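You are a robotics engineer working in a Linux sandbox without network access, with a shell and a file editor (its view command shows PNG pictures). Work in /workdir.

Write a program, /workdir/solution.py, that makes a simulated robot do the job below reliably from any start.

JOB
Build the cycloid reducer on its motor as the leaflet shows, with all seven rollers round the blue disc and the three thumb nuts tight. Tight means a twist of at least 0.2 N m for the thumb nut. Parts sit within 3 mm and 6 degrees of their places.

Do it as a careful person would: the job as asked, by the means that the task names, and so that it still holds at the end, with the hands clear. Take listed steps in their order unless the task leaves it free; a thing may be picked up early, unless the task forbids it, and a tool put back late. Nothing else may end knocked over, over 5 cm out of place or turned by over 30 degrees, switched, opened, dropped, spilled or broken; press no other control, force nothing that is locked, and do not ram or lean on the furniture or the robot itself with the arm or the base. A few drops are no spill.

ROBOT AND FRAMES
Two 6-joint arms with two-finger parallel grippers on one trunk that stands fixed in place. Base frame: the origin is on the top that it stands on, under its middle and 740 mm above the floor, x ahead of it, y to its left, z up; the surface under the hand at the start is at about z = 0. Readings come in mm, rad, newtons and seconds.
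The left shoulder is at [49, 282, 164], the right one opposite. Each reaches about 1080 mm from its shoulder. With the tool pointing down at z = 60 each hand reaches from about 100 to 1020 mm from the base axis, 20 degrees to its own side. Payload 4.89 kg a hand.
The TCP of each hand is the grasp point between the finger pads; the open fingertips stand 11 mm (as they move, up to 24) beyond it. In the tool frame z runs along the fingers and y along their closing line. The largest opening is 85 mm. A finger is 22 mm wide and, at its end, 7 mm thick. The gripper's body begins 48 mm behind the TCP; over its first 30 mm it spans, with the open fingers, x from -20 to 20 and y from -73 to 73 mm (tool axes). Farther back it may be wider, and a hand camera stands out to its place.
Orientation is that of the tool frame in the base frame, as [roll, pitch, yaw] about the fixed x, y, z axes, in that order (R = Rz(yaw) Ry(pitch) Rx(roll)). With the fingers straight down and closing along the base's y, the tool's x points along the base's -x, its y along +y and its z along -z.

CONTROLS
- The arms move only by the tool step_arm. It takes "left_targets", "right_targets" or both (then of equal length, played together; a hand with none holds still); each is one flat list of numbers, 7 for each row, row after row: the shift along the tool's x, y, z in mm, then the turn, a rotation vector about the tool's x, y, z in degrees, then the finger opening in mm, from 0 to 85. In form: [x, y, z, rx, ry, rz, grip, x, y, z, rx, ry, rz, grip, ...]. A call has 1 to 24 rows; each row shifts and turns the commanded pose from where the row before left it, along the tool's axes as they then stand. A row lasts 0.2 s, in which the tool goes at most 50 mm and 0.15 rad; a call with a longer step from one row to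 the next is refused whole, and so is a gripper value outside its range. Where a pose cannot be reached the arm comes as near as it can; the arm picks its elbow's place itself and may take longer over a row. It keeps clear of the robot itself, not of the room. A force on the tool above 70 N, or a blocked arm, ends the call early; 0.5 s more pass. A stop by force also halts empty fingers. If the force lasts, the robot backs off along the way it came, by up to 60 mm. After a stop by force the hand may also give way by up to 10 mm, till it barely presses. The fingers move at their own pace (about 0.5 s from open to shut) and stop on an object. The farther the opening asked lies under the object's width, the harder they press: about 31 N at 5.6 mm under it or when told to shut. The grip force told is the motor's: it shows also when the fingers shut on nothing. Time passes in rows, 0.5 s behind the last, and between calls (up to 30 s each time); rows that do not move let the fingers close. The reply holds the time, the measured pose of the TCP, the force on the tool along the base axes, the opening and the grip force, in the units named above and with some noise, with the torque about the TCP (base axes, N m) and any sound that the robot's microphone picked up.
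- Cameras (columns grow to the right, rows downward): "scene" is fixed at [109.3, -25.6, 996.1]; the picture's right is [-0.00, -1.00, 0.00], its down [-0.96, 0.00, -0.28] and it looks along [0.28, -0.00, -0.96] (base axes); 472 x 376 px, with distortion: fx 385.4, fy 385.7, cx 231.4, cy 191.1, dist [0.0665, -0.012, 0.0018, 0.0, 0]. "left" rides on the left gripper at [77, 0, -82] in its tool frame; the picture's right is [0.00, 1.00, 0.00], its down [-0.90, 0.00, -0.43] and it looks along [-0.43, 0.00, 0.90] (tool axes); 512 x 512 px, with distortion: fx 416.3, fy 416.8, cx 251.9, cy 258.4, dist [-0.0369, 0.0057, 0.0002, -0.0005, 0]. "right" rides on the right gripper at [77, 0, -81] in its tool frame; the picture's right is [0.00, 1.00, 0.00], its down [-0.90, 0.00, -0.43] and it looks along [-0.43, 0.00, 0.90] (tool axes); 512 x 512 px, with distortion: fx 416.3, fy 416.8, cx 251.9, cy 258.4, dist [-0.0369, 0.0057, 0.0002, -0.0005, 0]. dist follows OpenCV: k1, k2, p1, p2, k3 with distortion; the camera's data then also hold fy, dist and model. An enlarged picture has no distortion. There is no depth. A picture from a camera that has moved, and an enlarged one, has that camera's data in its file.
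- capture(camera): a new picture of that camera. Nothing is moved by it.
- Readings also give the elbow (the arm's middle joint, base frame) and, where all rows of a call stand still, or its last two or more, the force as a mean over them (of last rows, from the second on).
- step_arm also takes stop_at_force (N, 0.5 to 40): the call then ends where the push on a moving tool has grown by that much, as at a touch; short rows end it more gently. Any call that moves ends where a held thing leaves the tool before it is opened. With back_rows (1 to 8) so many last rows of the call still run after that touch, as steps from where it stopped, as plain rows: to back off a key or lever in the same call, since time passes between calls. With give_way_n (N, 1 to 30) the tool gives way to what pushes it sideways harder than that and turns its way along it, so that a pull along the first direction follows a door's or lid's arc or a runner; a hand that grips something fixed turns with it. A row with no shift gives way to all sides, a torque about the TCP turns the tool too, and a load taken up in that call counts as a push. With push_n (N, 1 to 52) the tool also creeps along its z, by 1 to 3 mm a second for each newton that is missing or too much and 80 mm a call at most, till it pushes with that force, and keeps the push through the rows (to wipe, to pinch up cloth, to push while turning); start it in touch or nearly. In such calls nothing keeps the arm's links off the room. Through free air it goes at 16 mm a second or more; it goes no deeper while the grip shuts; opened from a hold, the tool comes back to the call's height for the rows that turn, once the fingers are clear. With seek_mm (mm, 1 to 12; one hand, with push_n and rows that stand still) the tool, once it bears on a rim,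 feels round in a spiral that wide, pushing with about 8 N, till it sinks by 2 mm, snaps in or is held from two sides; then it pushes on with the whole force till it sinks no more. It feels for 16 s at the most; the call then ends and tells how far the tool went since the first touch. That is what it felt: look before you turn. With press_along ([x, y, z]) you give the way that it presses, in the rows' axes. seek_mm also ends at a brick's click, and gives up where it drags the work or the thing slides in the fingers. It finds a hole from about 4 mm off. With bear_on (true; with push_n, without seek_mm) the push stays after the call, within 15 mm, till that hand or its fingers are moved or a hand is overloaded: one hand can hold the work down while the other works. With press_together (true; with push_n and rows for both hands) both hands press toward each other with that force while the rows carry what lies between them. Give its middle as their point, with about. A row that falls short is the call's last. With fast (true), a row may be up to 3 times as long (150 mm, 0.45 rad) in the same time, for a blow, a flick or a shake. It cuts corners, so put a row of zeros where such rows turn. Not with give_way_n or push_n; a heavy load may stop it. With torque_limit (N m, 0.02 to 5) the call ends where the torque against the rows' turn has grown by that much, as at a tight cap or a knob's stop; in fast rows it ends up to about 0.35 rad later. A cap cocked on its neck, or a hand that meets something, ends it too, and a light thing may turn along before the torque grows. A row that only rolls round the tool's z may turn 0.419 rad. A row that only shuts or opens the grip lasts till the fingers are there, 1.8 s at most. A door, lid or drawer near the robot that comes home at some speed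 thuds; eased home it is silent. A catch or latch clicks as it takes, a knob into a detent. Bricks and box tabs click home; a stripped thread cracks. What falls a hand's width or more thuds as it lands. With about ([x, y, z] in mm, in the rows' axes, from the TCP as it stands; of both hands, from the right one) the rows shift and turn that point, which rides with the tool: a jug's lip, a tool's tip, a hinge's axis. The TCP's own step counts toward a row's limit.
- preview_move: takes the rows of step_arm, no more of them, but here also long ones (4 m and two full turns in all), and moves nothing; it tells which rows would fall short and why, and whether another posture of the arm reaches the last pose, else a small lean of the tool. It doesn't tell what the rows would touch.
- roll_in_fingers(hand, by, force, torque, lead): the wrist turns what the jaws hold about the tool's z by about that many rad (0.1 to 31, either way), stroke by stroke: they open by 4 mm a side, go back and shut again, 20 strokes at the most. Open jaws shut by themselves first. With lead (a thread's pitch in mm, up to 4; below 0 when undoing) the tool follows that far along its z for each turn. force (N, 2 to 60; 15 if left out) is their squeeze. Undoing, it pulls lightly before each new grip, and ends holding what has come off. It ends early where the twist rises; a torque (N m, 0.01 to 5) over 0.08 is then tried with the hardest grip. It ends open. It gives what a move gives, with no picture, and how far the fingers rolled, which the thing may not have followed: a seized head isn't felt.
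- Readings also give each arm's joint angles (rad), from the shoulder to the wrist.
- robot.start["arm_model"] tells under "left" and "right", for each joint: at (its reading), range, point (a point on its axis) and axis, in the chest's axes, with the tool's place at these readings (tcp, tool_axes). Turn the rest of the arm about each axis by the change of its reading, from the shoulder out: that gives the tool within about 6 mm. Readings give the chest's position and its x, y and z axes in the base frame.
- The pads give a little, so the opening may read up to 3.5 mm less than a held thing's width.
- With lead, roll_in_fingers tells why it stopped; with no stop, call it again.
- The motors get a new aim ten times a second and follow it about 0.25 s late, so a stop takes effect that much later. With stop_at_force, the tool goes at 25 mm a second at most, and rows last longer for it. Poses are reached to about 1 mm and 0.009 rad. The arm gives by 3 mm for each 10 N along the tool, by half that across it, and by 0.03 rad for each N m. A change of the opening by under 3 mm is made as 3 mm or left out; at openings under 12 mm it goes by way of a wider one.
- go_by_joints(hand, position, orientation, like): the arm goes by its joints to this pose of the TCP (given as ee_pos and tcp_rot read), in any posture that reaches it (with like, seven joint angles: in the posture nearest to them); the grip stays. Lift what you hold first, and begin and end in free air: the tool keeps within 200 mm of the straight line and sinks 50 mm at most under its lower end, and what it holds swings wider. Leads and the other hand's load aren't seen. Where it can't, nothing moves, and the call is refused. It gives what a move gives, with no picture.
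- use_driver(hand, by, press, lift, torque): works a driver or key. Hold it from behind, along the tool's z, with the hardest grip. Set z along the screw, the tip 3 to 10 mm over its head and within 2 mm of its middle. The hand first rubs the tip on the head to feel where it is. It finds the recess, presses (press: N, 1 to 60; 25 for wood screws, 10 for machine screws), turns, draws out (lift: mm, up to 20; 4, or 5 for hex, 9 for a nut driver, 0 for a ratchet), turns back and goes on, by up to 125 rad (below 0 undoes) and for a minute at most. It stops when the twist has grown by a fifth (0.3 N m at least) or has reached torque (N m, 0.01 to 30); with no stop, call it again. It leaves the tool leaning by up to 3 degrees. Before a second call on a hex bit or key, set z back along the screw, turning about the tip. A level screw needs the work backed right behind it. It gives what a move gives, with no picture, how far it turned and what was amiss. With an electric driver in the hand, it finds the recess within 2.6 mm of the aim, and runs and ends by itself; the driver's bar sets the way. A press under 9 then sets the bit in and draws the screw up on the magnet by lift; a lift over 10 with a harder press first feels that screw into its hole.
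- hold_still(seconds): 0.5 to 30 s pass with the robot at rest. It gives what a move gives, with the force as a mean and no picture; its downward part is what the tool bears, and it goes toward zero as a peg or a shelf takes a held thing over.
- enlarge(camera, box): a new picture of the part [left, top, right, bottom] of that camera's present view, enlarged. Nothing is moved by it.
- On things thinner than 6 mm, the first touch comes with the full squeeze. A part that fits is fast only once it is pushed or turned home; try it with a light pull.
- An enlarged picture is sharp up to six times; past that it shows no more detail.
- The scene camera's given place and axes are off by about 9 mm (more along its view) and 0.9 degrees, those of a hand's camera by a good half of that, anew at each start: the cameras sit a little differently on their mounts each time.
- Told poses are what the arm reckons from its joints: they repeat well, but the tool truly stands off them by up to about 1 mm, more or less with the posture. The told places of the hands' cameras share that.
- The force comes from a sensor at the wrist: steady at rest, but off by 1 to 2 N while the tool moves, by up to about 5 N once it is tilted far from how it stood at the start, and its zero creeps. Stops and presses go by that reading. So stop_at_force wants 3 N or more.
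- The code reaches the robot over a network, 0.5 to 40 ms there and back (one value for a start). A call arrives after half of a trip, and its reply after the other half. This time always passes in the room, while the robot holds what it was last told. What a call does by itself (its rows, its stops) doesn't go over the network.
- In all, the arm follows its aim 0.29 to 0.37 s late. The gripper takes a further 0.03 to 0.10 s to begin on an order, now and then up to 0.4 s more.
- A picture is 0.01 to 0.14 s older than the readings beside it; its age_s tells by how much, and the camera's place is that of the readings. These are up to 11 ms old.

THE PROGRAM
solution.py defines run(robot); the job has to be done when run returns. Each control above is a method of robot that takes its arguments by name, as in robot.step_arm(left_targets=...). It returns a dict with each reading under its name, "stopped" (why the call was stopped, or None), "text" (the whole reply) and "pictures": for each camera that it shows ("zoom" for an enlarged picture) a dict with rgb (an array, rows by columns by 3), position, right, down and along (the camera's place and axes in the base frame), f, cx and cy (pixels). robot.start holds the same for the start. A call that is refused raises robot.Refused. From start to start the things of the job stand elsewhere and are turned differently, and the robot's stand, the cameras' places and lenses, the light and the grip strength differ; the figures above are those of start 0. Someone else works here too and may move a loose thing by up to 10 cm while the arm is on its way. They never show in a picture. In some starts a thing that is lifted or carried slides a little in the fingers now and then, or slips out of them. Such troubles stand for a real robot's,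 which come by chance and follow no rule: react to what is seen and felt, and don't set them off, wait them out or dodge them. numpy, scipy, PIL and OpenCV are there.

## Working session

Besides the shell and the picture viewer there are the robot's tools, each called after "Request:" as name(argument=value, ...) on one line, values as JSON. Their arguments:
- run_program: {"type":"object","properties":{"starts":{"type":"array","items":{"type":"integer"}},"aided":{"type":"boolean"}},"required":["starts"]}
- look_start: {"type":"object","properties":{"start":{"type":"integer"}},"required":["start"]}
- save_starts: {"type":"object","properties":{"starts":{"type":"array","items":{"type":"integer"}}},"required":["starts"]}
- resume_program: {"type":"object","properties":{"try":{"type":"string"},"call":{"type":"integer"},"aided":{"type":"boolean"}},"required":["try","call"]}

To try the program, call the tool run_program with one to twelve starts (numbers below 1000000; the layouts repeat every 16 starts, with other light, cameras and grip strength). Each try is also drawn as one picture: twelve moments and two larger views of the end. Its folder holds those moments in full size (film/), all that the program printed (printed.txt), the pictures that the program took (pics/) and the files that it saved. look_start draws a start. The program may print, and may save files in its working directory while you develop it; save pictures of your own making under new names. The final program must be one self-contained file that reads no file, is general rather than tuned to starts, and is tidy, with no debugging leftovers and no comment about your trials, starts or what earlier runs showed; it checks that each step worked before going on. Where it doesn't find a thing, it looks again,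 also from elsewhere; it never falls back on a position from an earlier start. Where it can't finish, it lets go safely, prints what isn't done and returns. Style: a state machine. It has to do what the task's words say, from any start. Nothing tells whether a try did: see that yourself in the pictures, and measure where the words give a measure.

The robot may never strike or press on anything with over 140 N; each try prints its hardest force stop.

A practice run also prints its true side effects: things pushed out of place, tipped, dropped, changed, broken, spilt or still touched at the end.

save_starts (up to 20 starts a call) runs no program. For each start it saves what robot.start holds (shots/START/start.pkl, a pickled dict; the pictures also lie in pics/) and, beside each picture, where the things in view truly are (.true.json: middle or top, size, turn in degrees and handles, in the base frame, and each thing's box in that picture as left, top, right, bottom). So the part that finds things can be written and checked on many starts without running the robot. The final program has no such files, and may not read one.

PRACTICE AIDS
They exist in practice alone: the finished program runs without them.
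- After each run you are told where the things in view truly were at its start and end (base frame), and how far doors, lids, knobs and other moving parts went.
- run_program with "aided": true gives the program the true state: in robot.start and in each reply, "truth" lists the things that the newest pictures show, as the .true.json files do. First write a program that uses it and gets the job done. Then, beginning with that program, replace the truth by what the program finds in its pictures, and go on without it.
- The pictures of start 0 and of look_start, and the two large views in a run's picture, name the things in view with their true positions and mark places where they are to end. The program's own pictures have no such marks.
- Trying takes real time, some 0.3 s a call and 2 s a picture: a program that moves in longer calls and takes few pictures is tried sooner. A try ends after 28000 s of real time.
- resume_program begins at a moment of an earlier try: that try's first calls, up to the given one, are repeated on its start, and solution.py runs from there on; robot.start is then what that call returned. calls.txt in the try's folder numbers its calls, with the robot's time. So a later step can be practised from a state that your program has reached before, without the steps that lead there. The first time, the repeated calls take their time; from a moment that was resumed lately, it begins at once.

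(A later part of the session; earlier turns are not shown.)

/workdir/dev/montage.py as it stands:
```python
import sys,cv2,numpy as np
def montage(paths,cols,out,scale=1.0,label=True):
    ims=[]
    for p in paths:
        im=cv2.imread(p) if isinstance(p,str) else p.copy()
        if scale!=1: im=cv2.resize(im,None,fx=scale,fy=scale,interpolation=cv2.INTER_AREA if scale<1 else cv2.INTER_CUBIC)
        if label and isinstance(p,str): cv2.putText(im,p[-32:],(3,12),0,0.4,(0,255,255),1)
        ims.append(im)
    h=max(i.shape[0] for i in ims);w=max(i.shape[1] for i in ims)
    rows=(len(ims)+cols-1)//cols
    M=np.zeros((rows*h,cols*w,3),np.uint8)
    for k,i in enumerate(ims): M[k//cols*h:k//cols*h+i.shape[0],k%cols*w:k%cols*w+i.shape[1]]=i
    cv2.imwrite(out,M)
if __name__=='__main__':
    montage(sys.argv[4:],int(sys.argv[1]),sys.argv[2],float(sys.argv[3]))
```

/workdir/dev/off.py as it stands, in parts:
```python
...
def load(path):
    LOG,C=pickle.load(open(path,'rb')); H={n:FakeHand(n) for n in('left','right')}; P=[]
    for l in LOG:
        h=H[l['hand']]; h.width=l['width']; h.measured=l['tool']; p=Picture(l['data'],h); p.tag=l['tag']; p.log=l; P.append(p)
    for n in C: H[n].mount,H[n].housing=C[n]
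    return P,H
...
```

```bash
cd /workdir && cat src/e_scene.py src/f_room.py
```

```text
# ---------------------------------------------------------------- reading the table

def find_housing(pictures):
    """The housing's place, but for whole sevenths of a turn; None if no picture shows it."""
    best = None, 0.8
    for picture in pictures:
        depth = ndimage.distance_transform_edt(ndimage.binary_fill_holes(is_orange(picture.rgb)))
        middle = picture.point_at(np.unravel_index(depth.argmax(), depth.shape)[::-1], PLATE)
        if 28 < depth.max() * picture.scale(middle) < 60:
            guesses = [guess for z in (0, -16, 16) for guess in all_yaws(HOUSING, shift(middle[0], middle[1], z))]
            best = max(best, locate(picture, HOUSING, guesses, 30, (5, 5, 10, 0.5, 0.5, 5)), key=lambda hit: hit[1])
    return best[0]


def calibrate(hand, sights):
    """Sets how the camera sits on the hand, and the housing's place, from (picture, place) pairs of the housing."""
    traces = [Trace(picture, HOUSING, place, 0.5) for picture, place in sights]
    mount, rough = hand.mount, upright(*sights[0][1][:2, 3], 0, yaw_of(sights[0][1]))

    def misfit(values):
        hand.mount = mount @ nudge(values)
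        hand.housing = rough @ upright(values[6], values[7], 0, values[8])
        return np.concatenate([trace.misfit(hand.housing) for trace in traces])

    values = np.zeros(9)
    for slack in (1000, 3):
        values = settle(misfit, np.concatenate([trace.weight for trace in traces]),
                        (8, 8, 15, 1, 1, 1, 30, 30, 5), values, slack)
    return np.median(np.abs(misfit(values)))


def with_posts(housing, pictures):
    """The housing turned by the sevenths that bring its three posts to where they are."""
    arms = around(3, 90, ring(5.5, POST_TOP, (POST_CIRCLE, 0, 0)))[:, :3]

    def orange_share(place):
        points = apply(place, arms)
        return np.mean([is_orange(picture.sample(picture.project(points)[None])) for picture in pictures])

    return max((housing @ turn(z=360 * k / 7) for k in range(7)), key=orange_share)


LEAFLET_HALF, LEAFLET_DEPTH, LEAFLET_HEIGHT, LEAFLET_SLOPE = 210.0, 193.0, 265.0, np.tan(np.radians(60))


def find_leaflet(pictures):
    """The middle of the leaflet's lower edge, with x pointing to its back; None if it does not show."""
    def lightest(places, edges):
        places, inward = np.array(places), np.cross((0, 0, 2.5), edges[:, 3:])
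        sides = [np.einsum("kij,nj->kni", places[:, :3, :3], edges[:, :3] + way) + places[:, None, :3, 3]
                 for way in (inward, -inward)]
        steps = 0
        for picture in pictures:
            inside, outside = (np.log(np.abs(picture.sample(picture.project(side))[..., 0]) + 12) for side in sides)
            steps += np.mean(np.tanh(8 * (inside - outside)) * picture.shows(sides[0]), axis=1)
        return places[np.argmax(steps)], np.max(steps)

    front, score = lightest([upright(x, 0, 0, yaw) for x in range(380, 700, 2) for yaw in np.arange(-20, 20.1, 0.5)],
                            line((0, 250, 3), (0, -250, 3), 50))
    back = 120 / LEAFLET_SLOPE
    sides = np.vstack([line((back, LEAFLET_HALF, 120), (0, LEAFLET_HALF, 3), 20),
                       line((0, -LEAFLET_HALF, 3), (back, -LEAFLET_HALF, 120), 20)])
    return lightest([front @ shift(y=y) for y in range(-350, 351)], sides)[0] if score > 0.5 else None


def looks_right(picture, kind, place):
    top, beside = (picture.colour(apply(place, ring(radius, kind.shape.level)[:, :3]))
                   for radius in (kind.swatch, kind.radius + 4))
    return kind.looks(top, beside)


@dataclass(eq=False)
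class Sighting:
    score: float
    place: np.ndarray
    picture: Picture


def sightings(pictures, kinds):
    """For each kind, where the pictures may show one standing."""
    found = {kind: [] for kind in kinds}
    for picture in pictures:
        middle = picture.point_at(picture.size / 2, 0)
        scale = picture.scale(middle)
        search = Search(picture, shift(*middle), 0.55 * scale * picture.size.max(), scale)
        for kind in kinds:
            if kind.radius / 90 < scale < kind.radius / 6:
                found[kind] += [Sighting(score, place, picture)
                                for score, place in search.matches(shift(*middle), kind.shape.circles, 0.4)
                                if looks_right(picture, kind, place)]
    return found


def agreeing(sights):
    """Groups the sightings by place; groups that show well from several viewpoints come first."""
    groups = []
    for sight in sorted(sights, key=lambda sight: -sight.score):
        near = [group for group in groups if apart(group[0].place[:3, 3], sight.place[:3, 3]) < 6]
        if near:
            near[0].append(sight)
        else:
            groups.append([sight])

    def merit(group):
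        best = {sight.picture.tool.tobytes(): sight.score for sight in reversed(group)}
        return sum((score - 0.3) ** 2 for score in best.values())

    return sorted(groups, key=merit, reverse=True)


def find_parts(pictures, wanted, is_vacant):
    """Standing parts that the pictures show at vacant places; wanted tells how many of each kind."""
    parts = []
    for kind, sights in sightings(pictures, [kind for kind in LARGEST_FIRST if wanted.get(kind)]).items():
        groups = [group for group in agreeing(sights) if is_vacant(kind, group[0].place[:3, 3])]
        for group in groups[:20 + 3 * kind.count]:
            spot = np.mean([sight.place[:3, 3] for sight in group], axis=0)
            if (sum(part.kind is kind for part in parts) == wanted[kind]
                    or any(apart(spot, part.place[:3, 3]) < part.kind.radius + kind.radius - 3 for part in parts)):
                continue
            for sight in group[:3]:
                place, support = locate(sight.picture, kind.shape, all_yaws(kind.shape, sight.place), 3)
                if support > 0.58:
                    parts.append(Part(kind, upright(*spot, yaw_of(place))))
                    break
    return parts


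# ---------------------------------------------------------------- room for the gripper

def block(x, y, z, spacing):
    """Points through a box, given by its spans."""
    axes = [np.linspace(low, high, int((high - low) / spacing) + 2) for low, high in (x, y, z)]
    return np.stack(np.meshgrid(*axes), -1).reshape(-1, 3)


def gripper(opening):
    """Points that fill the fingers, the body, the camera and the wrist, in the tool's frame."""
    tip, half = fingertip(opening), opening / 2
    side = np.vstack([block((-11, 11), (half, half + 7.5), (tip - 20, tip), 4),
                      block((-11, 11), (half, half + 13), (tip - 38, tip - 20), 7),
                      block((-20, 20), (half, half + 32), (-48, tip - 38), 10),
                      block((-20, 20), (5, 73), (-100, -48), 14)])
    wrist = np.vstack([ring(radius, z, count=16)[:, :3]
                       for radius, heights in ((42, range(-190, -77, 22)), (68, range(-300, -189, 22)))
                       for z in heights])
    return np.vstack([side, side * (1, -1, 1), block((40, 105), (-28, 28), (-130, -68), 16), wrist])


def columns(part):
    """A part as upright cylinders: rows of x, y, radius and top."""
    if part.kind is COVER:
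        local = [(0, 0, 43, 6), (0, 0, 23, 16)] + [(*polar(reach, angle)[:2], 14, 6)
                                                   for reach in (46, 59) for angle in (90, 210, 330)]
    elif part.kind is FLANGE:
        local = [(0, 0, 25, 15), (0, 0, 12.1, 40)]
    else:
        local = [(0, 0, part.kind.radius, part.kind.height)]
    return placed(part.place, local)


def placed(place, local):
    return [(*apply(place, (x, y, 0))[:2], radius, place[2, 3] + top) for x, y, radius, top in local]


HOUSING_COLUMNS = ([(0, 0, 45, PLATE), (0, 0, 3, 76), (0, 0, 55, 6)]
                   + [(*polar(50, angle)[:2], 28, 6) for angle in (45, 135, 225, 315)]
                   + [(*polar(POST_CIRCLE, angle)[:2], radius, top) for angle in (90, 210, 330)
                      for radius, top in ((14, PLATE), (8, POST_TOP), (3, STUD_TOP))])


class Room:
    """What stands on the table, as far as it is known."""

    def __init__(self, housing, leaflet, parts):
        self.leaflet = leaflet
        self.columns = np.array(placed(housing, HOUSING_COLUMNS) + [row for part in parts for row in columns(part)])

    def gap(self, points, most=15.0):
        """How near the points come to anything. Counts what they lie closely above as a little farther."""
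        low = points[points[:, 2] < self.columns[:, 3].max() + most]
        gaps = [most]
        if len(low):
            aside = np.linalg.norm(low[:, None, :2] - self.columns[:, :2], axis=2) - self.columns[:, 2]
            above = low[:, 2:] - self.columns[:, 3]
            gaps.append(np.maximum(aside, np.where(above > 0.7, most, 0) + above).min())
        if self.leaflet is not None:
            x, y, z = apply(inverse(self.leaflet), points).T
            gaps.append(np.max([np.abs(y) - LEAFLET_HALF, (z / LEAFLET_SLOPE - x) * 0.87, z - LEAFLET_HEIGHT,
                                x - LEAFLET_DEPTH], axis=0).min() - 6)
        return min(gaps)

    def gap_of(self, tool, opening):
        return self.gap(apply(tool, gripper(opening)))
```

```bash
cd /workdir && cat src/g_job.py dev/debug.py dev/lg.sh dev/ins.sh dev/off.py
```

```text
# ---------------------------------------------------------------- the leaflet's steps

@dataclass(eq=False)
class Step:
    kind: Kind
    offset: np.ndarray      # the seat in the housing's frame
    entry: float            # how far over the seat the part first meets something
    period: float           # the seat's symmetry
    part: Part = None
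    tries: int = 0


def leaflet_steps():
    return ([Step(CAM, shift(ECCENTRIC, 0, PLATE), 18, 360),
             Step(CAM_BEARING, shift(ECCENTRIC, 0, PLATE), 12, 15),
             Step(DISC, shift(ECCENTRIC, 0, PLATE), 12, 60)]
            + [Step(ROLLER, shift(*polar(ROLLER_CIRCLE, 360 * k / 7, 48)), 20, 15) for k in (3, 4, 2, 5, 1, 6, 0)]
            + [Step(FLANGE, shift(z=60), 8, 60),
               Step(COVER, shift(z=POST_TOP), 22, 120),
               Step(OUTPUT_BEARING, shift(z=82), 18, 15)]
            + [Step(NUT, shift(*polar(POST_CIRCLE, angle, 84)), 8.5, 15) for angle in (90, 210, 330)])


# ---------------------------------------------------------------- the job

PARK_HEIGHT, CARRY_HEIGHT, PLAY = 430.0, 112.0, 10.0


def raised(tool, height):
    return shift(z=height) @ tool


def grasp_pose(part, yaw, tilt):
    """The tool's pose that holds a standing part, tilted about the fingers' closing line."""
    kind, aside = part.kind, 7 * np.sign(tilt)
    height = max(kind.hold, 2 + (11 - abs(aside)) * abs(np.sin(np.radians(tilt))))
    return (part.place @ upright(0, 0, height, yaw) @ turn(y=tilt) @ shift(x=-aside)
            @ DOWN @ shift(z=-fingertip(kind.width - 2)))


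class Job:
    """A state machine: each state is a method that returns the next one."""

    def __init__(self, robot):
        self.robot = robot
        self.hands = [Hand(robot, "right"), Hand(robot, "left")]
        self.hand = None
        self.leaflet = None
        self.loose, self.steps = [], leaflet_steps()
        self.part = self.held = self.grasp = self.goal = None

    def run(self):
        state = self.survey
        while state:
            state = state()

    # ------------------------------------------------------------ helpers

    @property
    def step(self):
        return next((step for step in self.steps if not step.part), None)

    def seat(self, step):
        return self.hand.housing @ step.offset

    def room(self, without=None):
        built = [Part(step.kind, self.seat(step)) for step in self.steps if step.part]
        return Room(self.hand.housing, self.leaflet, [part for part in self.loose if part is not without] + built)

    @staticmethod
    def parking_way(hand):
        return [upright(x, hand.side * y, PARK_HEIGHT, hand.side * yaw) @ DOWN
                for x, y, yaw in ((400, 250, 0), (430, 560, 0), (280, 800, 60), (60, 820, 80))]

    def park(self, hand):
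        way = self.parking_way(hand)
        hand.go(raised(hand.aim, max(0, 300 - hand.aim[2, 3])), *way)

    def use(self, hand):
        """Parks the working hand and brings this one to the table."""
        if hand is not self.hand:
            if self.hand:
                self.park(self.hand)
            self.hand = hand
            hand.go(*self.parking_way(hand)[::-1])

    def route(self, goal, height):
        """The ways to the goal that keep the TCP at that height or more."""
        here = self.hand.aim
        up, over = (raised(tool, max(0, height - tool[2, 3])) for tool in (here, goal))
        middle = upright(330, 0, max(up[2, 3], over[2, 3]), self.hand.side * -50) @ DOWN
        return [up, over, goal], [up, middle, over, goal]

    def way_to(self, goal, height, then=()):
        return next((way for way in self.route(goal, height) if self.hand.can_go(*way, *then)), None)

    def travel(self, goal, height=150):
        way = self.way_to(goal, height)
        if not way or not self.hand.go(*way):
            raise Trouble("the arm does not get there")

    def seat_poses(self, step, held):
        """The tool's poses that put the held part on its seat, the best first."""
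        hand, room, rated = self.hand, self.room(self.part), []
        for yaw in np.arange(0, 360, step.period):
            tool = self.seat(step) @ turn(z=yaw) @ inverse(held)
            gap = room.gap_of(raised(tool, 8 if step.kind is OUTPUT_BEARING else 0), step.kind.width + 6)
            if gap > 1.5 and abs(hand.roll(tool)) < hand.ROLL_RANGE - 10:
                rated.append((abs(hand.roll(tool)) / 30 - min(gap, 6), tool))
        return [tool for _, tool in sorted(rated, key=lambda entry: entry[0])]

    def grasps(self, part, tilts):
        """The tool's poses that hold the part with room to spare, the best first."""
        hand, room, kind, rated = self.hand, self.room(part), part.kind, []
        for tilt in tilts:
            for yaw in np.arange(0, 360, max(kind.sides, 30 if tilt else 15)):
                tool = grasp_pose(part, yaw + (90 if kind is DISC else 0), tilt)
                gap = room.gap_of(tool, kind.width + PLAY)
                if gap > 2 and abs(hand.roll(tool)) < hand.ROLL_RANGE - 10:
                    rated.append((abs(hand.roll(tool)) / 30 + abs(tilt) / 3 - 0.7 * min(gap, 10), tool))
        return [tool for _, tool in sorted(rated, key=lambda entry: entry[0])]

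    def hover(self, grasp, kind):
        return raised(grasp, kind.height - kind.hold + 25)

    # ------------------------------------------------------------ states

    def survey(self):
        for hand in self.hands:
            hand.go(raised(hand.aim, PARK_HEIGHT - hand.aim[2, 3]))
        self.park(self.hands[1])
        self.hand, pictures = self.hands[0], []
        for hand in self.hands:
            self.use(hand)
            own = []
            for x, y, yaw, lean in ((400, 330, 0, 0), (130, 130, -100, 10), (400, 40, 0, 0)):
                hand.go(hand.view_pose((x, hand.side * y, 0), 480, hand.side * yaw, lean))
                own += hand.look_around()
            self.sight_housing(find_housing(own[::5]))
            pictures += own
        self.leaflet = find_leaflet(pictures[::5])
        self.loose = find_parts(pictures, {kind: kind.count for kind in LARGEST_FIRST}, self.is_vacant)
        return self.choose

    def is_vacant(self, kind, spot):
        on_leaflet = False
        if self.leaflet is not None:
            x, y, _ = apply(inverse(self.leaflet), spot)
            on_leaflet = x > -3 and abs(y) < LEAFLET_HALF + 3
        on_housing = np.abs(apply(inverse(self.hand.housing), spot)[:2]).max() < 55
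        return -60 < spot[0] < 700 and abs(spot[1]) < 600 and not on_leaflet and not on_housing

    def sight_housing(self, rough):
        hand, top, sights = self.hand, np.array([*rough[:2, 3], PLATE]), []
        for yaw, distance, aside in ((0, 290, 80), (0, 290, -80), (-100, 190, 0), (0, 190, 0), (100, 190, 0)):
            hand.go(hand.view_pose(top, distance, yaw) @ shift(y=aside))
            picture = hand.look(top, 85)
            guesses = [upright(*top[:2], z, yaw_of(rough)) for z in range(-28, 29, 4)]
            place, support = locate(picture, HOUSING, guesses, 30, (10, 10, 15, 1, 1, 3))
            if support > 0.8:
                sights.append((picture, place))
        calibrate(hand, sights)
        hand.housing = with_posts(hand.housing, [picture for picture, _ in sights])

    def choose(self):
        step = self.step
        if not step:
            return self.finish
        parts = [part for part in self.loose if part.kind is step.kind]
        if not parts:
            raise Trouble("missing")

        def awkward(hand, part):
            reach = apart(hand.base, part.place[:3, 3])
            return 10 * max(0, 260 - reach) + 2 * max(0, reach - 650) + (hand is not self.hand) * 100

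        part = self.part = min(parts, key=lambda part: awkward(self.hand, part))
        for tilts in ((0,), (10, -10, 20, -20, 30, -30, 45, -45)):
            for hand in sorted(self.hands, key=lambda hand: awkward(hand, part)):
                self.use(hand)
                hand.opening = step.kind.width + PLAY
                for grasp in self.grasps(part, tilts):
                    if self.way_to(self.hover(grasp, part.kind), 150, [grasp]) and (any(tilts) or any(
                            hand.can_go(raised(goal, 60), goal)
                            for goal in self.seat_poses(step, inverse(grasp) @ part.place)[:6])):
                        self.grasp = grasp
                        return self.approach
        raise Trouble("no grasp")

    def approach(self):
        hand, part = self.hand, self.part
        kind, shape = part.kind, part.kind.shape
        self.travel(self.hover(self.grasp, kind))
        picture = hand.look(apply(part.place, (0, 0, shape.level)), shape.extent + 12)
        place, support = locate(picture, shape, all_yaws(shape, part.place), 10)
        if support < 0.4:
            raise Trouble("not there")
        place = upright(*place[:3, 3], yaw_of(part.place) + (
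            wrap(yaw_of(place) - yaw_of(part.place), shape.period) if shape.period else 0))
        self.grasp, part.place = place @ inverse(part.place) @ self.grasp, place
        return self.pick

    def pick(self):
        hand, part = self.hand, self.part
        kind, shape = part.kind, part.kind.shape
        hand.go(raised(self.grasp, kind.height - kind.hold + 6))
        if not hand.go(self.grasp, step=5, stop_at_force=8):
            raise Trouble("blocked")
        hand.grip(kind.width - 8)
        picture = hand.look(apply(part.place, (0, 0, shape.level)), shape.extent + 5)
        place, support = locate(picture, shape, [part.place], 4, (2, 2, 0.01, 0.3, 0.3, 3))
        self.held = inverse(hand.measured) @ place
        self.loose.remove(part)
        return self.carry

    def carry(self):
        hand, step = self.hand, self.step
        shape = step.kind.shape
        height = CARRY_HEIGHT + self.held[2, 3]
        for goal in self.seat_poses(step, self.held):
            over = raised(goal, step.entry + 12)
            way = self.way_to(over, height, [goal])
            if way:
                break
        hand.go(*way)
        guess = hand.measured @ self.held
        picture = hand.look(apply(guess, (0, 0, shape.level)), shape.extent + 8)
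        place, support = locate(picture, shape, [guess], 8, (2, 2, 0.1, 1, 1, 3))
        seat, self.held = goal @ self.held, inverse(hand.measured) @ place
        self.goal = seat @ inverse(self.held)
        return self.insert

    def insert(self):
        hand, step = self.hand, self.step
        hand.go(raised(self.goal, step.entry + 2), step=10)
        hand.go(raised(self.goal, -3), step=3, stop_at_force=5)
        if hand.measured[2, 3] - self.goal[2, 3] > 1.5 and step.kind is not NUT:
            hand.note(self.robot.step_arm(**hand.targets([hand.still()] * 2), push_n=10, seek_mm=2))
        if step.kind is NUT:
            return self.tighten
        return self.release

    def tighten(self):
        hand = self.hand
        for _ in range(4):
            hand.note(self.robot.roll_in_fingers(hand=hand.name, by=31, force=15, torque=0.35, lead=1.0))
            if "twist" in hand.reading["text"]:
                break
        return self.release

    def release(self):
        hand, step = self.hand, self.step
        shape = step.kind.shape
        hand.grip(step.kind.width + 6)
        hand.go(raised(hand.aim, 35), step=10)
        picture = hand.look(apply(self.seat(step), (0, 0, shape.level)), shape.extent + 10)
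        place, support = locate(picture, shape, [self.seat(step)], 8, (0.3, 0.3, 3, 2, 2, 10))
        step.part = Part(step.kind, place)
        return self.choose

    def finish(self):
        self.hand.go(raised(self.hand.aim, 200))


def run(robot):
    Job(robot).run()


# ================= development only
import pickle, re, sys, time, traceback
np.set_printoptions(precision=2, suppress=True, linewidth=170)
_LOG = open('log.txt', 'w'); _PICS = []; _JOB = [None]; _N = [0]
def log(*a):
    print(*a, file=_LOG, flush=True)
def _rel(j):
    h = j.hand; s = j.step
    if not (h and s and j.held is not None and h.housing is not None): return ''
    r = inverse(j.seat(s)) @ h.measured @ j.held
    return 'rel %s tilt %s yaw %.1f' % (r[:3, 3], r[:2, 2] * 57.3, wrap(yaw_of(r), s.period)) if np.abs(r[:3, 3]).max() < 70 else 'at %s' % h.measured[:3, 3].round()
class _Robot:
    def __init__(s, r): s._r = r; s.start = r.start; s.Refused = r.Refused
    def __getattr__(s, n):
        f = getattr(s._r, n)
        def g(**k):
            _N[0] += 1
            try: rep = f(**k)
            except Exception as e: log('   #%d REFUSED %s %s' % (_N[0], n, e)); raise
            if n == 'preview_move':
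                if 'fall short' in rep['text']: log('   #%d preview: %s' % (_N[0], rep['text'][:160].replace('\n', ' ')))
            elif n not in ('enlarge', 'capture'):
                s._last = (_N[0], n, {a: b for a, b in k.items() if 'targets' not in a})
            return rep
        return g
_note = Hand.note
def _noted(self, reply, aim=None):
    ok = _note(self, reply, aim); n, name, k = self.robot._last
    extra = ' | '.join(l for l in reply['text'].split('\n') if l.strip() and not re.match(r'(time|left_|right_|chest|(left|right) joints allow)', l))
    log('   #%d t%.0f %s %s %s w%.1f F%s %s %s %s' % (n, reply['time'], self.name[0], name if name != 'step_arm' else '', k or '', self.width, self.force.round(1), _rel(_JOB[0]), '' if ok else 'OFF', extra[:400]))
    return ok
Hand.note = _noted
_enl = Hand.enlarge
def _enlarge(self, box):
    p = _enl(self, box); p.n = _N[0]; p.state = _JOB[0].state; p.items = []; _PICS.append(p); return p
Hand.enlarge = _enlarge
_locate = locate
def locate(picture, shape, guesses, radius, spread=STANDING):
    pl, su = _locate(picture, shape, guesses, radius, spread)
    if picture.state not in ('survey', 'search'):
        r = inverse(guesses[0]) @ pl; picture.items.append((shape, pl, su))
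        try: fr = inverse(pl) @ fit([picture], shape, pl, (3, 3, 5, 3, 3, 5))[0]
        except Trouble: fr = np.eye(4)
        log('   pic %d: moved %s tilt %s yaw %.1f support %.2f | free %s %s' % (picture.n, r[:3, 3], r[:2, 2] * 57.3, yaw_of(r), su, fr[:3, 3], fr[:2, 2] * 57.3))
    return pl, su
def _wrap(name):
    f = getattr(Job, name)
    def g(self):
        self.state = name; s = self.step
        log('%s %s' % (name.upper(), '%d %s' % (self.steps.index(s), s.kind.name) if s else ''))
        try: return f(self)
        except Trouble as t: log('  TROUBLE', t); print('#%d %s %s: %s' % (_N[0], name, s and s.kind.name, t)); raise
    g.__name__ = name; setattr(Job, name, g)
import inspect
_names = [n for n in Job.__dict__ if not n.startswith('_')]
for _n in _names[_names.index('survey'):]:
    if inspect.isfunction(Job.__dict__[_n]) and len(inspect.signature(Job.__dict__[_n]).parameters) == 1: _wrap(_n)
def _save():
    out = []
    for p in _PICS:
        out.append(dict(hand=p.hand.name, data=dict(rgb=p.rgb.astype(np.uint8), f=p.focal, cx=p.middle[0], cy=p.middle[1]), width=p.opening, tool=p.tool, tag=p.state, n=p.n, fits=[(pl, su) for _, pl, su in p.items]))
        if p.state != 'survey':
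            im = np.ascontiguousarray(p.rgb.astype(np.uint8)[..., ::-1])
            for shape, pl, su in p.items[-1:]:
                for u in p.project(apply(pl, shape.edges(pl, p)[:, :3])): cv2.circle(im, tuple(np.round(u * 8).astype(int)), 8, (0, 255, 0), -1, cv2.LINE_AA, 3)
                cv2.putText(im, '%.2f' % su, (420, 24), 0, .8, (0, 255, 255), 2)
            cv2.putText(im, '%d %s' % (p.n, p.state), (4, 24), 0, .8, (0, 255, 255), 2)
            cv2.imwrite('v%03d.jpg' % p.n, im)
    pickle.dump((out, {h.name: (h.mount, h.housing) for h in _JOB[0].hands}), open('survey.pkl', 'wb'))
def run(robot):
    _JOB[0] = j = Job(_Robot(robot)); j.state = ''
    try: j.run()
    except Exception: print(traceback.format_exc()[-600:]); log(traceback.format_exc())
    _save()
#!/bin/bash
# lg.sh RUNDIR [from-call] [to-call]
awk -v a=${2:-0} -v b=${3:-99999} '{ if (match($0,/#[0-9]+/)) n=substr($0,RSTART+1,RLENGTH-1)+0; if (n>=a && n<=b) print }' /workdir/runs/$1/log.txt | cut -c1-${W:-230}
#!/bin/bash
# insertion parts of a log
awk '/^[A-Z]/{st=$1; if(st=="INSERT"||st=="TIGHTEN")print; next} (st=="INSERT"||st=="TIGHTEN")||/pic/&&(st=="RELEASE"||st=="CHECK")' /workdir/runs/$1/log.txt | sed -e 's/stopped in row \([0-9]*\) ([a-z]* hand): the force on the tool/STOP/' -e "s/{'stop_at_force': /sf/" -e "s/the [a-z]* tool went since the first touch//" -e 's/  */ /g' | cut -c1-${W:-260}
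import sys,pickle,glob,json,time
sys.path.insert(0,'/workdir/dev')
from montage import montage
for f in sorted(glob.glob('/workdir/src/*.py')): exec(compile(open(f).read(),f,'exec'))
np.set_printoptions(precision=2,suppress=True,linewidth=170)
class FakeHand:
    def __init__(s,name=''): s.name=name
LAY=json.load(open('/workdir/dev/layouts.json'))
def draw(pic,items,crop=None,zoom=1,gain=1):
    im=cv2.resize(np.clip(pic.rgb*gain,0,255).astype(np.uint8)[...,::-1].copy(),None,fx=zoom,fy=zoom,interpolation=cv2.INTER_CUBIC)
    for shape,place in items:
        for u in pic.project(apply(place,shape.edges(place,pic)[:,:3])):
            cv2.circle(im,tuple(np.round(((u+.5)*zoom-.5)*8).astype(int)),8,(0,255,0),-1,cv2.LINE_AA,3)
    return im
def load(path):
    LOG,C=pickle.load(open(path,'rb')); H={n:FakeHand(n) for n in('left','right')}; P=[]
    for l in LOG:
        h=H[l['hand']]; h.width=l['width']; h.measured=l['tool']; p=Picture(l['data'],h); p.tag=l['tag']; p.log=l; P.append(p)
    for n in C: H[n].mount,H[n].housing=C[n]
    return P,H
def survey(S): return load(sorted(glob.glob('/workdir/runs/01[34]_start%d/survey.pkl'%S))[-1])
```

```bash
cd /workdir && ls start0 start0/pics pics | head -60; ls runs; ls runs/016_start13 | head -80; cat dev/layouts.json | python3 -c "
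import json,sys
L=json.load(sys.stdin)
print(type(L), list(L)[:3] if isinstance(L,dict) else L[0])
"; cat dev/layouts.py
```

```text
pics:

start0:
pics

start0/pics:
000_left.json
000_left.png
000_right.json
000_right.png
000_scene.json
000_scene.png
002_start0
003_start0
004_start0
005_start0
006_start0
007_start0
007_start2
008_start1
008_start3
008_start4
008_start5
008_start6
008_start7
008_start8
009_start10
009_start11
009_start12
009_start13
009_start14
009_start15
009_start9
010_start12
011_start12
012_start0
012_start12
013_start0
013_start1
013_start2
013_start3
013_start4
013_start5
013_start6
013_start7
014_start10
014_start11
014_start12
014_start13
014_start14
014_start15
014_start8
014_start9
015_start13
016_start13
calls.txt
film
film.png
log.txt
pics
printed.txt
solution.py
survey.pkl
v068.jpg
v072.jpg
v075.jpg
v080.jpg
v085.jpg
v089.jpg
v092.jpg
v097.jpg
v102.jpg
v106.jpg
v109.jpg
v114.jpg
v119.jpg
v123.jpg
v126.jpg
v132.jpg
v137.jpg
v141.jpg
v144.jpg
v149.jpg
v154.jpg
v158.jpg
v161.jpg
v166.jpg
v171.jpg
v175.jpg
v178.jpg
v184.jpg
v189.jpg
v193.jpg
v196.jpg
v202.jpg
v210.jpg
v214.jpg
v217.jpg
v222.jpg
v227.jpg
v231.jpg
v234.jpg
v240.jpg
v245.jpg
v249.jpg
v252.jpg
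v257.jpg
v265.jpg
v269.jpg
v272.jpg
v277.jpg
v282.jpg
v286.jpg
v289.jpg
v295.jpg
v300.jpg
v304.jpg
v307.jpg
v315.jpg
v320.jpg
v324.jpg
v327.jpg
v335.jpg
v340.jpg
v344.jpg
v347.jpg
v355.jpg
<class 'dict'> ['0', '1', '2']
import glob,pickle,numpy as np,json
S={}
for s in range(16):
    out,truth=pickle.load(open(sorted(glob.glob(f'runs/00[789]_start{s}/survey.pkl'))[-1],'rb')); S[s]=truth
json.dump(S,open('dev/layouts.json','w'))
for s,T in S.items():
    P=[t for t in T if t['name'] in('eccentric cam','cam bearing','lobed disc','steel roller','output flange','reducer cover','output bearing','thumb nut')]
    lf=[t for t in T if t['name']=='reducer leaflet']; ho=[t for t in T if t['name']=='roller holder']
    o=[]
    for t in P:
        c=np.array(t['centre'][:2]); db=min(np.hypot(*(c-[60,420])),np.hypot(*(c-[60,-420]))); dm=np.hypot(*c)
        if db<235: o.append(f"{t['name'].split()[-1]}{c.astype(int)}b{db:.0f}")
        if dm<125: o.append(f"{t['name'].split()[-1]}{c.astype(int)}m{dm:.0f}")
        if lf:
            a=np.radians(lf[0]['yaw']+90); d=c-lf[0]['centre'][:2]; d=np.array([d[0]*np.cos(a)+d[1]*np.sin(a),-d[0]*np.sin(a)+d[1]*np.cos(a)]); e=np.maximum(abs(d)-[96.5,210],0)
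            if np.hypot(*e)<50: o.append(f"{t['name'].split()[-1]}{c.astype(int)}L{e.astype(int)}")
    gaps=sorted((round(np.hypot(*(np.array(a['centre'][:2])-b['centre'][:2]))-a['size'][0]/2-b['size'][0]/2),a['name'][-4:],b['name'][-4:]) for i,a in enumerate(P) for b in P[:i])
    print(s,len(P),lf and (lf[0]['centre'][:2],lf[0]['yaw']),ho and ho[0]['centre'][:2],' '.join(o),gaps[:2])
print({t['name']:t['size'] for T in S.values() for t in T})
```

View /workdir/start0/pics/000_scene.png

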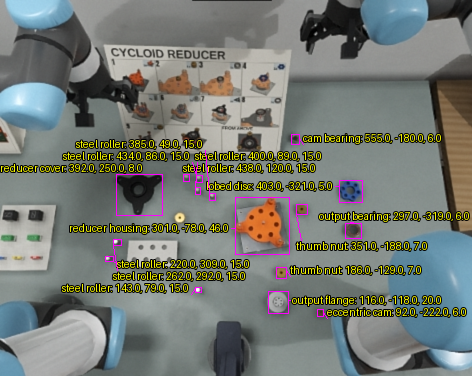

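```bash
cd /workdir && ls runs/002_start0 runs/002_start0/pics runs/003_start0 runs/003_start0/pics runs/004_start0/pics | head -120; python3 - <<'E'
import json
L=json.load(open('dev/layouts.json'))
for t in L['0']: print(t)
E
```

```text
runs/002_start0:
calls.txt
film
film.png
pics
printed.txt
solution.py

runs/002_start0/pics:
000_left.json
000_left.png
000_right.json
000_right.png
000_scene.json
000_scene.png
003_zoom.json
003_zoom.png
006_right.json
006_right.png
007_zoom.json
007_zoom.png
008_zoom.json
008_zoom.png
009_zoom.json
009_zoom.png
010_zoom.json
010_zoom.png
011_zoom.json
011_zoom.png
012_zoom.json
012_zoom.png
013_zoom.json
013_zoom.png
014_zoom.json
014_zoom.png
015_zoom.json
015_zoom.png
016_zoom.json
016_zoom.png
017_zoom.json
017_zoom.png

runs/003_start0:
calls.txt
film
film.png
hous_top.pkl
hous_top.png
hous_top_full.pkl
hous_top_full.png
pics
printed.txt
shaft_top.pkl
shaft_top.png
solution.py

runs/003_start0/pics:
000_left.json
000_left.png
000_right.json
000_right.png
000_scene.json
000_scene.png
007_right.json
007_right.png
008_zoom.json
008_zoom.png
009_zoom.json
009_zoom.png

runs/004_start0/pics:
000_left.json
000_left.png
000_right.json
000_right.png
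000_scene.json
000_scene.png
007_right.json
007_right.png
008_zoom.json
008_zoom.png
009_zoom.json
009_zoom.png
013_right.json
013_right.png
014_zoom.json
014_zoom.png
015_zoom.json
015_zoom.png
020_right.json
020_right.png
021_zoom.json
021_zoom.png
022_zoom.json
022_zoom.png
027_right.json
027_right.png
028_zoom.json
028_zoom.png
033_right.json
033_right.png
034_zoom.json
034_zoom.png
039_right.json
039_right.png
040_zoom.json
040_zoom.png
045_right.json
045_right.png
046_zoom.json
046_zoom.png
050_right.json
050_right.png
051_zoom.json
051_zoom.png
056_right.json
056_right.png
057_zoom.json
057_zoom.png
062_right.json
{'name': 'reducer housing', 'centre': [301.0, -78.0, 46.0], 'size': [126.0, 131.0, 92.0], 'yaw': 9.0, 'tilt': 0, 'foot_top_z': [0.0, 93.0]}
{'name': 'eccentric cam', 'centre': [92.0, -222.0, 6.0], 'size': [15.0, 15.0, 12.0], 'yaw': -167.0, 'tilt': 0, 'foot_top_z': [0.0, 12.0]}
{'name': 'cam bearing', 'centre': [555.0, -180.0, 6.0], 'size': [24.0, 24.0, 12.0], 'yaw': 137.0, 'tilt': 0, 'foot_top_z': [0.0, 12.0]}
{'name': 'lobed disc', 'centre': [403.0, -321.0, 5.0], 'size': [53.0, 58.0, 10.0], 'yaw': 45.0, 'tilt': 0, 'foot_top_z': [0.0, 10.0]}
{'name': 'steel roller', 'centre': [143.0, 79.0, 15.0], 'size': [12.0, 12.0, 30.0], 'yaw': 6.0, 'tilt': 0, 'foot_top_z': [0.0, 30.0]}
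{'name': 'steel roller', 'centre': [438.0, 120.0, 15.0], 'size': [12.0, 12.0, 30.0], 'yaw': 156.0, 'tilt': 0, 'foot_top_z': [0.0, 30.0]}
{'name': 'steel roller', 'centre': [220.0, 309.0, 15.0], 'size': [12.0, 12.0, 30.0], 'yaw': 96.0, 'tilt': 0, 'foot_top_z': [0.0, 30.0]}
{'name': 'steel roller', 'centre': [262.0, 292.0, 15.0], 'size': [12.0, 12.0, 30.0], 'yaw': 43.0, 'tilt': 0, 'foot_top_z': [0.0, 30.0]}
{'name': 'steel roller', 'centre': [400.0, 89.0, 15.0], 'size': [12.0, 12.0, 30.0], 'yaw': 2.0, 'tilt': 0, 'foot_top_z': [0.0, 30.0]}
{'name': 'steel roller', 'centre': [434.0, 86.0, 15.0], 'size': [12.0, 12.0, 30.0], 'yaw': 95.0, 'tilt': 0, 'foot_top_z': [0.0, 30.0]}
{'name': 'steel roller', 'centre': [385.0, 49.0, 15.0], 'size': [12.0, 12.0, 30.0], 'yaw': -180.0, 'tilt': 0, 'foot_top_z': [0.0, 30.0]}
{'name': 'output flange', 'centre': [116.0, -118.0, 20.0], 'size': [50.0, 50.0, 40.0], 'yaw': -6.0, 'tilt': 0, 'foot_top_z': [0.0, 40.0]}
{'name': 'reducer cover', 'centre': [392.0, 250.0, 8.0], 'size': [126.0, 113.0, 16.0], 'yaw': 92.0, 'tilt': 0, 'foot_top_z': [0.0, 16.0]}
{'name': 'output bearing', 'centre': [297.0, -319.0, 6.0], 'size': [37.0, 37.0, 12.0], 'yaw': 86.0, 'tilt': 0, 'foot_top_z': [0.0, 12.0]}
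{'name': 'thumb nut', 'centre': [186.0, -129.0, 7.0], 'size': [26.0, 26.0, 14.0], 'yaw': -178.0, 'tilt': 0, 'foot_top_z': [0.0, 14.0]}
{'name': 'thumb nut', 'centre': [351.0, -188.0, 7.0], 'size': [26.0, 26.0, 14.0], 'yaw': -45.0, 'tilt': 0, 'foot_top_z': [0.0, 14.0]}
```

```bash
cd /workdir && W=200 dev/lg.sh 016_start13 60 145
```

```text
   #60 t72 l   w85.2 F[-0.1 -0.2 -0.1]   
   #62 t76 l   w85.2 F[-1.2  0.2 -0.2]   
CHOOSE 0 eccentric cam
APPROACH 0 eccentric cam
   #67 t92 l   w24.0 F[ 0.3 -0.3  0.6]   
   pic 68: moved [-0.4  -0.72  0.  ] tilt [-0.  0.] yaw -7.4 support 1.00 | free [ 0.38 -0.49  1.11] [-0.08  0.17]
PICK 0 eccentric cam
   #69 t93 l   w24.0 F[ 0.  -0.2  0. ]   
   #70 t95 l  {'stop_at_force': 8} w24.0 F[ 0.  -0.3  0.7]   
   #71 t96 l   w14.4 F[ 0.  -0.2  0.8]   
   pic 72: moved [-0.33 -0.03  0.  ] tilt [-0.03  0.04] yaw 0.5 support 1.00 | free [ 0.27 -0.58  0.77] [-0.    0.35]
CARRY 0 eccentric cam
   #74 t100 l   w14.4 F[ 0.2 -0.1  0.2] rel [-0.23  0.01 29.8 ] tilt [0.07 0.1 ] yaw -0.1  
   pic 75: moved [ 0.01 -0.05  0.04] tilt [ 0.15 -0.07] yaw -0.0 support 1.00 | free [ 0.2  -0.43  0.63] [0.11 0.08]
INSERT 0 eccentric cam
   #76 t101 l   w14.4 F[-0.2 -0.1  0.2] rel [-0.02 -0.14 19.84] tilt [0.21 0.03] yaw -0.1  
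   #77 t104 l  {'stop_at_force': 5} w14.4 F[-0.4 -0.3  0.9] rel [0.02 0.19 0.04] tilt [ 0.11 -0.03] yaw -0.1 OFF stopped in row 9 (left hand): the force on the tool changed by as much as was asked; th
RELEASE 0 eccentric cam
   #78 t105 l   w20.8 F[-0.2 -0.2  0.4] rel [-0.12  0.16  0.04] tilt [0.21 0.03] yaw -0.1  
   #79 t106 l   w20.8 F[ 0.1 -0.2 -0.5] rel [ 0.03 -0.21 35.14] tilt [ 0.11 -0.03] yaw -0.1  
   pic 80: moved [ 0.35 -0.08  0.61] tilt [-0.02 -0.21] yaw -0.7 support 0.81 | free [ 0.23 -0.49  1.06] [ 0.16 -0.13]
CHOOSE 1 cam bearing
APPROACH 1 cam bearing
   #84 t110 l   w34.0 F[0.  0.  0.3] at [465.  44.  60.]  
   pic 85: moved [0.48 0.69 0.  ] tilt [0. 0.] yaw -0.3 support 0.58 | free [-0.75  0.18  0.89] [-0.12  0.15]
PICK 1 cam bearing
   #86 t111 l   w34.0 F[-0.3  0.1 -0.1] at [466.  45.  42.]  
   #87 t113 l  {'stop_at_force': 8} w34.0 F[-0.1 -0.2  0.4] at [466.  45.  26.]  
   #88 t115 l   w24.0 F[-0.2 -0.2  0.6] at [466.  45.  26.]  
   pic 89: moved [-0.55 -0.27  0.  ] tilt [-0.16  0.1 ] yaw -2.9 support 0.92 | free [-0.25  0.14  0.43] [-0.15  0.13]
CARRY 1 cam bearing
   #91 t117 l   w24.0 F[-0.2  0.   0.2] rel [ 0.28 -0.46 24.1 ] tilt [-0.17 -0.01] yaw -0.1  
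   pic 92: moved [ 0.09 -0.07  0.06] tilt [-0.6   0.32] yaw -0.1 support 0.87 | free [-0.34  0.21  0.45] [ 0.31 -0.24]
INSERT 1 cam bearing
   #93 t119 l   w24.0 F[-0.4 -0.5  0.1] rel [-0.03 -0.34 13.86] tilt [ 0.05 -0.2 ] yaw 0.3  
   #94 t121 l  {'stop_at_force': 5} w24.0 F[-0.1  0.3  0.4] rel [0.37 0.06 0.06] tilt [ 0.05 -0.2 ] yaw 0.3 OFF stopped in row 7 (left hand): the force on the tool changed by as much as was asked; the
RELEASE 1 cam bearing
   #95 t122 l   w29.5 F[-0.4  0.2 -0.1] rel [0.37 0.06 0.06] tilt [ 0.05 -0.2 ] yaw 0.3  
   #96 t124 l   w29.5 F[ 0.   0.4 -0.8] rel [-0.03 -0.24 35.16] tilt [ 0.05 -0.2 ] yaw 0.3  
   pic 97: moved [ 0.06 -0.05  0.21] tilt [-0.03 -0.16] yaw 2.4 support 0.87 | free [-0.18 -0.16  0.44] [-0.02 -0.06]
CHOOSE 2 blue disc
APPROACH 2 blue disc
   #101 t126 l   w62.8 F[-0.2 -0.1  0.1] at [397. -34.  56.]  
   pic 102: moved [0.67 0.18 0.  ] tilt [0. 0.] yaw -0.2 support 1.00 | free [0.01 0.19 0.36] [-0.02  0.06]
PICK 2 blue disc
   #103 t127 l   w62.8 F[ 0.1 -0.2  0.7] at [397. -33.  37.]  
   #104 t129 l  {'stop_at_force': 8} w62.8 F[-0.2  0.   0.3] at [397. -33.  24.]  
   #105 t131 l   w52.8 F[-0.8  0.   3.5] at [397. -33.  24.]  
   pic 106: moved [-0.2   0.29  0.  ] tilt [0.03 0.23] yaw 0.1 support 1.00 | free [0.01 0.15 0.17] [-0.   -0.09]
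CARRY 2 blue disc
   #108 t133 l   w52.8 F[ 0.  -0.1  0.2] rel [-0.45 -0.25 23.4 ] tilt [-0.01 -0.1 ] yaw 0.3  
   pic 109: moved [-0.01  0.06  0.04] tilt [0.02 0.07] yaw -0.0 support 1.00 | free [0.01 0.1  0.11] [-0.01 -0.09]
INSERT 2 blue disc
   #110 t134 l   w52.8 F[-0.2 -0.3  0. ] rel [ 0.   -0.29 14.04] tilt [-0.08 -0.13] yaw 0.2  
   #111 t136 l  {'stop_at_force': 5} w52.8 F[ 0.3 -0.1  0.8] rel [0.1  0.01 0.14] tilt [-0.08 -0.13] yaw 0.2 OFF stopped in row 7 (left hand): the force on the tool changed by as much as was asked; th
RELEASE 2 blue disc
   #112 t138 l   w58.8 F[ 0.2 -0.2  0. ] rel [0.1  0.01 0.04] tilt [-0.08 -0.13] yaw 0.2  
   #113 t139 l   w58.8 F[ 0.  -0.3 -0.7] rel [ 0.2   0.01 34.44] tilt [-0.08 -0.13] yaw 0.2  
   pic 114: moved [0.3  0.15 0.05] tilt [-0.17 -0.06] yaw 0.2 support 0.94 | free [-0.01 -0.01  0.02] [0.01 0.  ]
CHOOSE 3 roller
APPROACH 3 roller
   #118 t142 l   w22.1 F[-0.4 -0.2  0.3] at [388. 156.  79.]  
   pic 119: moved [ 0.01  0.58 -0.  ] tilt [ 0. -0.] yaw -5.2 support 0.70 | free [-0.6   0.21 -2.41] [ 3.43 -0.82]
PICK 3 roller
   #120 t143 l   w22.1 F[-0.3 -0.4  0.6] at [388. 157.  60.]  
   #121 t145 l  {'stop_at_force': 8} w22.1 F[0.3 0.2 0.6] at [388. 156.  46.]  
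   #122 t146 l   w12.0 F[0.3 0.4 0.7] at [388. 156.  46.]  
   pic 123: moved [-0.38  0.06  0.  ] tilt [0.21 0.21] yaw 6.9 support 0.96 | free [ 2.01 -1.18 -3.58] [0.96 0.1 ]
CARRY 3 roller
   #125 t148 l   w12.0 F[0.  0.  0.2] rel [ 0.26 -0.22 31.9 ] tilt [ 0.02 -0.11] yaw 0.0  
   pic 126: moved [-0.08  0.09 -0.01] tilt [ 0.58 -0.23] yaw 0.3 support 0.79 | free [ 2.59 -1.46 -3.26] [-0.76  0.72]
INSERT 3 roller
   #127 t150 l   w12.0 F[-0.1  0.1  0.1] rel [ 0.37 -0.39 22.18] tilt [-0.12  0.28] yaw -0.2  
   #128 t152 l  {'stop_at_force': 5} w12.0 F[-0.2  0.8 -0.4] rel [-0.01  0.17  8.68] tilt [-0.03  0.21] yaw -0.2 OFF stopped in row 7 (left hand): the force on the tool changed by as much as was asked
   #129 t169 l  {'push_n': 10, 'seek_mm': 2} w11.5 F[3.8 3.3 5.8] rel [ 0.8   0.16 -1.52] tilt [ 0.34 -0.15] yaw -0.6 OFF the left tool went since the first touch: [-0.2, -0.5, -1.3]
RELEASE 3 roller
   #130 t171 l   w17.6 F[0.2 0.  0.6] rel [ 0.7   0.06 -1.42] tilt [ 0.34 -0.15] yaw -0.6  
   #131 t173 l   w17.6 F[-0.2  0.3 -0.2] rel [ 1.14 -1.2  30.58] tilt [0.04 0.3 ] yaw -0.2 OFF 
   pic 132: moved [0.1  0.06 0.04] tilt [0.36 0.21] yaw -1.3 support 0.78 | free [-0.5  -0.64 -1.91] [2.05 2.58]
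CHOOSE 4 roller
APPROACH 4 roller
   #136 t175 l   w21.6 F[0.  0.4 0.6] at [193. 126.  78.]  
   pic 137: moved [-0.77  0.06 -0.  ] tilt [ 0. -0.] yaw 8.5 support 0.78 | free [-0.38  0.52 -2.07] [ 2.16 -3.05]
PICK 4 roller
   #138 t176 l   w21.6 F[0.1 0.2 0.4] at [194. 126.  60.]  
   #139 t178 l  {'stop_at_force': 8} w21.6 F[ 0.   0.3 -0.1] at [193. 126.  45.]  
   #140 t179 l   w12.0 F[0.5 0.2 0.7] at [193. 126.  46.]  
   pic 141: moved [ 0.16 -0.1   0.  ] tilt [0.34 0.06] yaw 8.4 support 0.94 | free [ 1.25 -2.46 -3.71] [0.81 0.14]
CARRY 4 roller
   #143 t181 l   w12.0 F[ 0.1  0.  -0.1] rel [ 0.3   0.49 32.3 ] tilt [-0.2  -0.25] yaw -0.1  
   pic 144: moved [-0.16  0.14 -0.02] tilt [ 0.61 -0.52] yaw 0.6 support 0.78 | free [ 1.63 -2.92 -3.23] [-0.48  1.54]
INSERT 4 roller
   #145 t182 l   w12.0 F[-0.1  0.   0.2] rel [ 0.08  0.43 21.79] tilt [ 0.06 -0.19] yaw 0.0  
```

```bash
cd /workdir && python3 dev/montage.py 4 dev/m1.png 0.75 runs/002_start0/pics/00[789]_zoom.png runs/002_start0/pics/01[0-7]_zoom.png; cat dev/montage.py
```

```text
import sys,cv2,numpy as np
def montage(paths,cols,out,scale=1.0,label=True):
    ims=[]
    for p in paths:
        im=cv2.imread(p) if isinstance(p,str) else p.copy()
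        if scale!=1: im=cv2.resize(im,None,fx=scale,fy=scale,interpolation=cv2.INTER_AREA if scale<1 else cv2.INTER_CUBIC)
        if label and isinstance(p,str): cv2.putText(im,p[-32:],(3,12),0,0.4,(0,255,255),1)
        ims.append(im)
    h=max(i.shape[0] for i in ims);w=max(i.shape[1] for i in ims)
    rows=(len(ims)+cols-1)//cols
    M=np.zeros((rows*h,cols*w,3),np.uint8)
    for k,i in enumerate(ims): M[k//cols*h:k//cols*h+i.shape[0],k%cols*w:k%cols*w+i.shape[1]]=i
    cv2.imwrite(out,M)
if __name__=='__main__':
    montage(sys.argv[4:],int(sys.argv[1]),sys.argv[2],float(sys.argv[3]))
```

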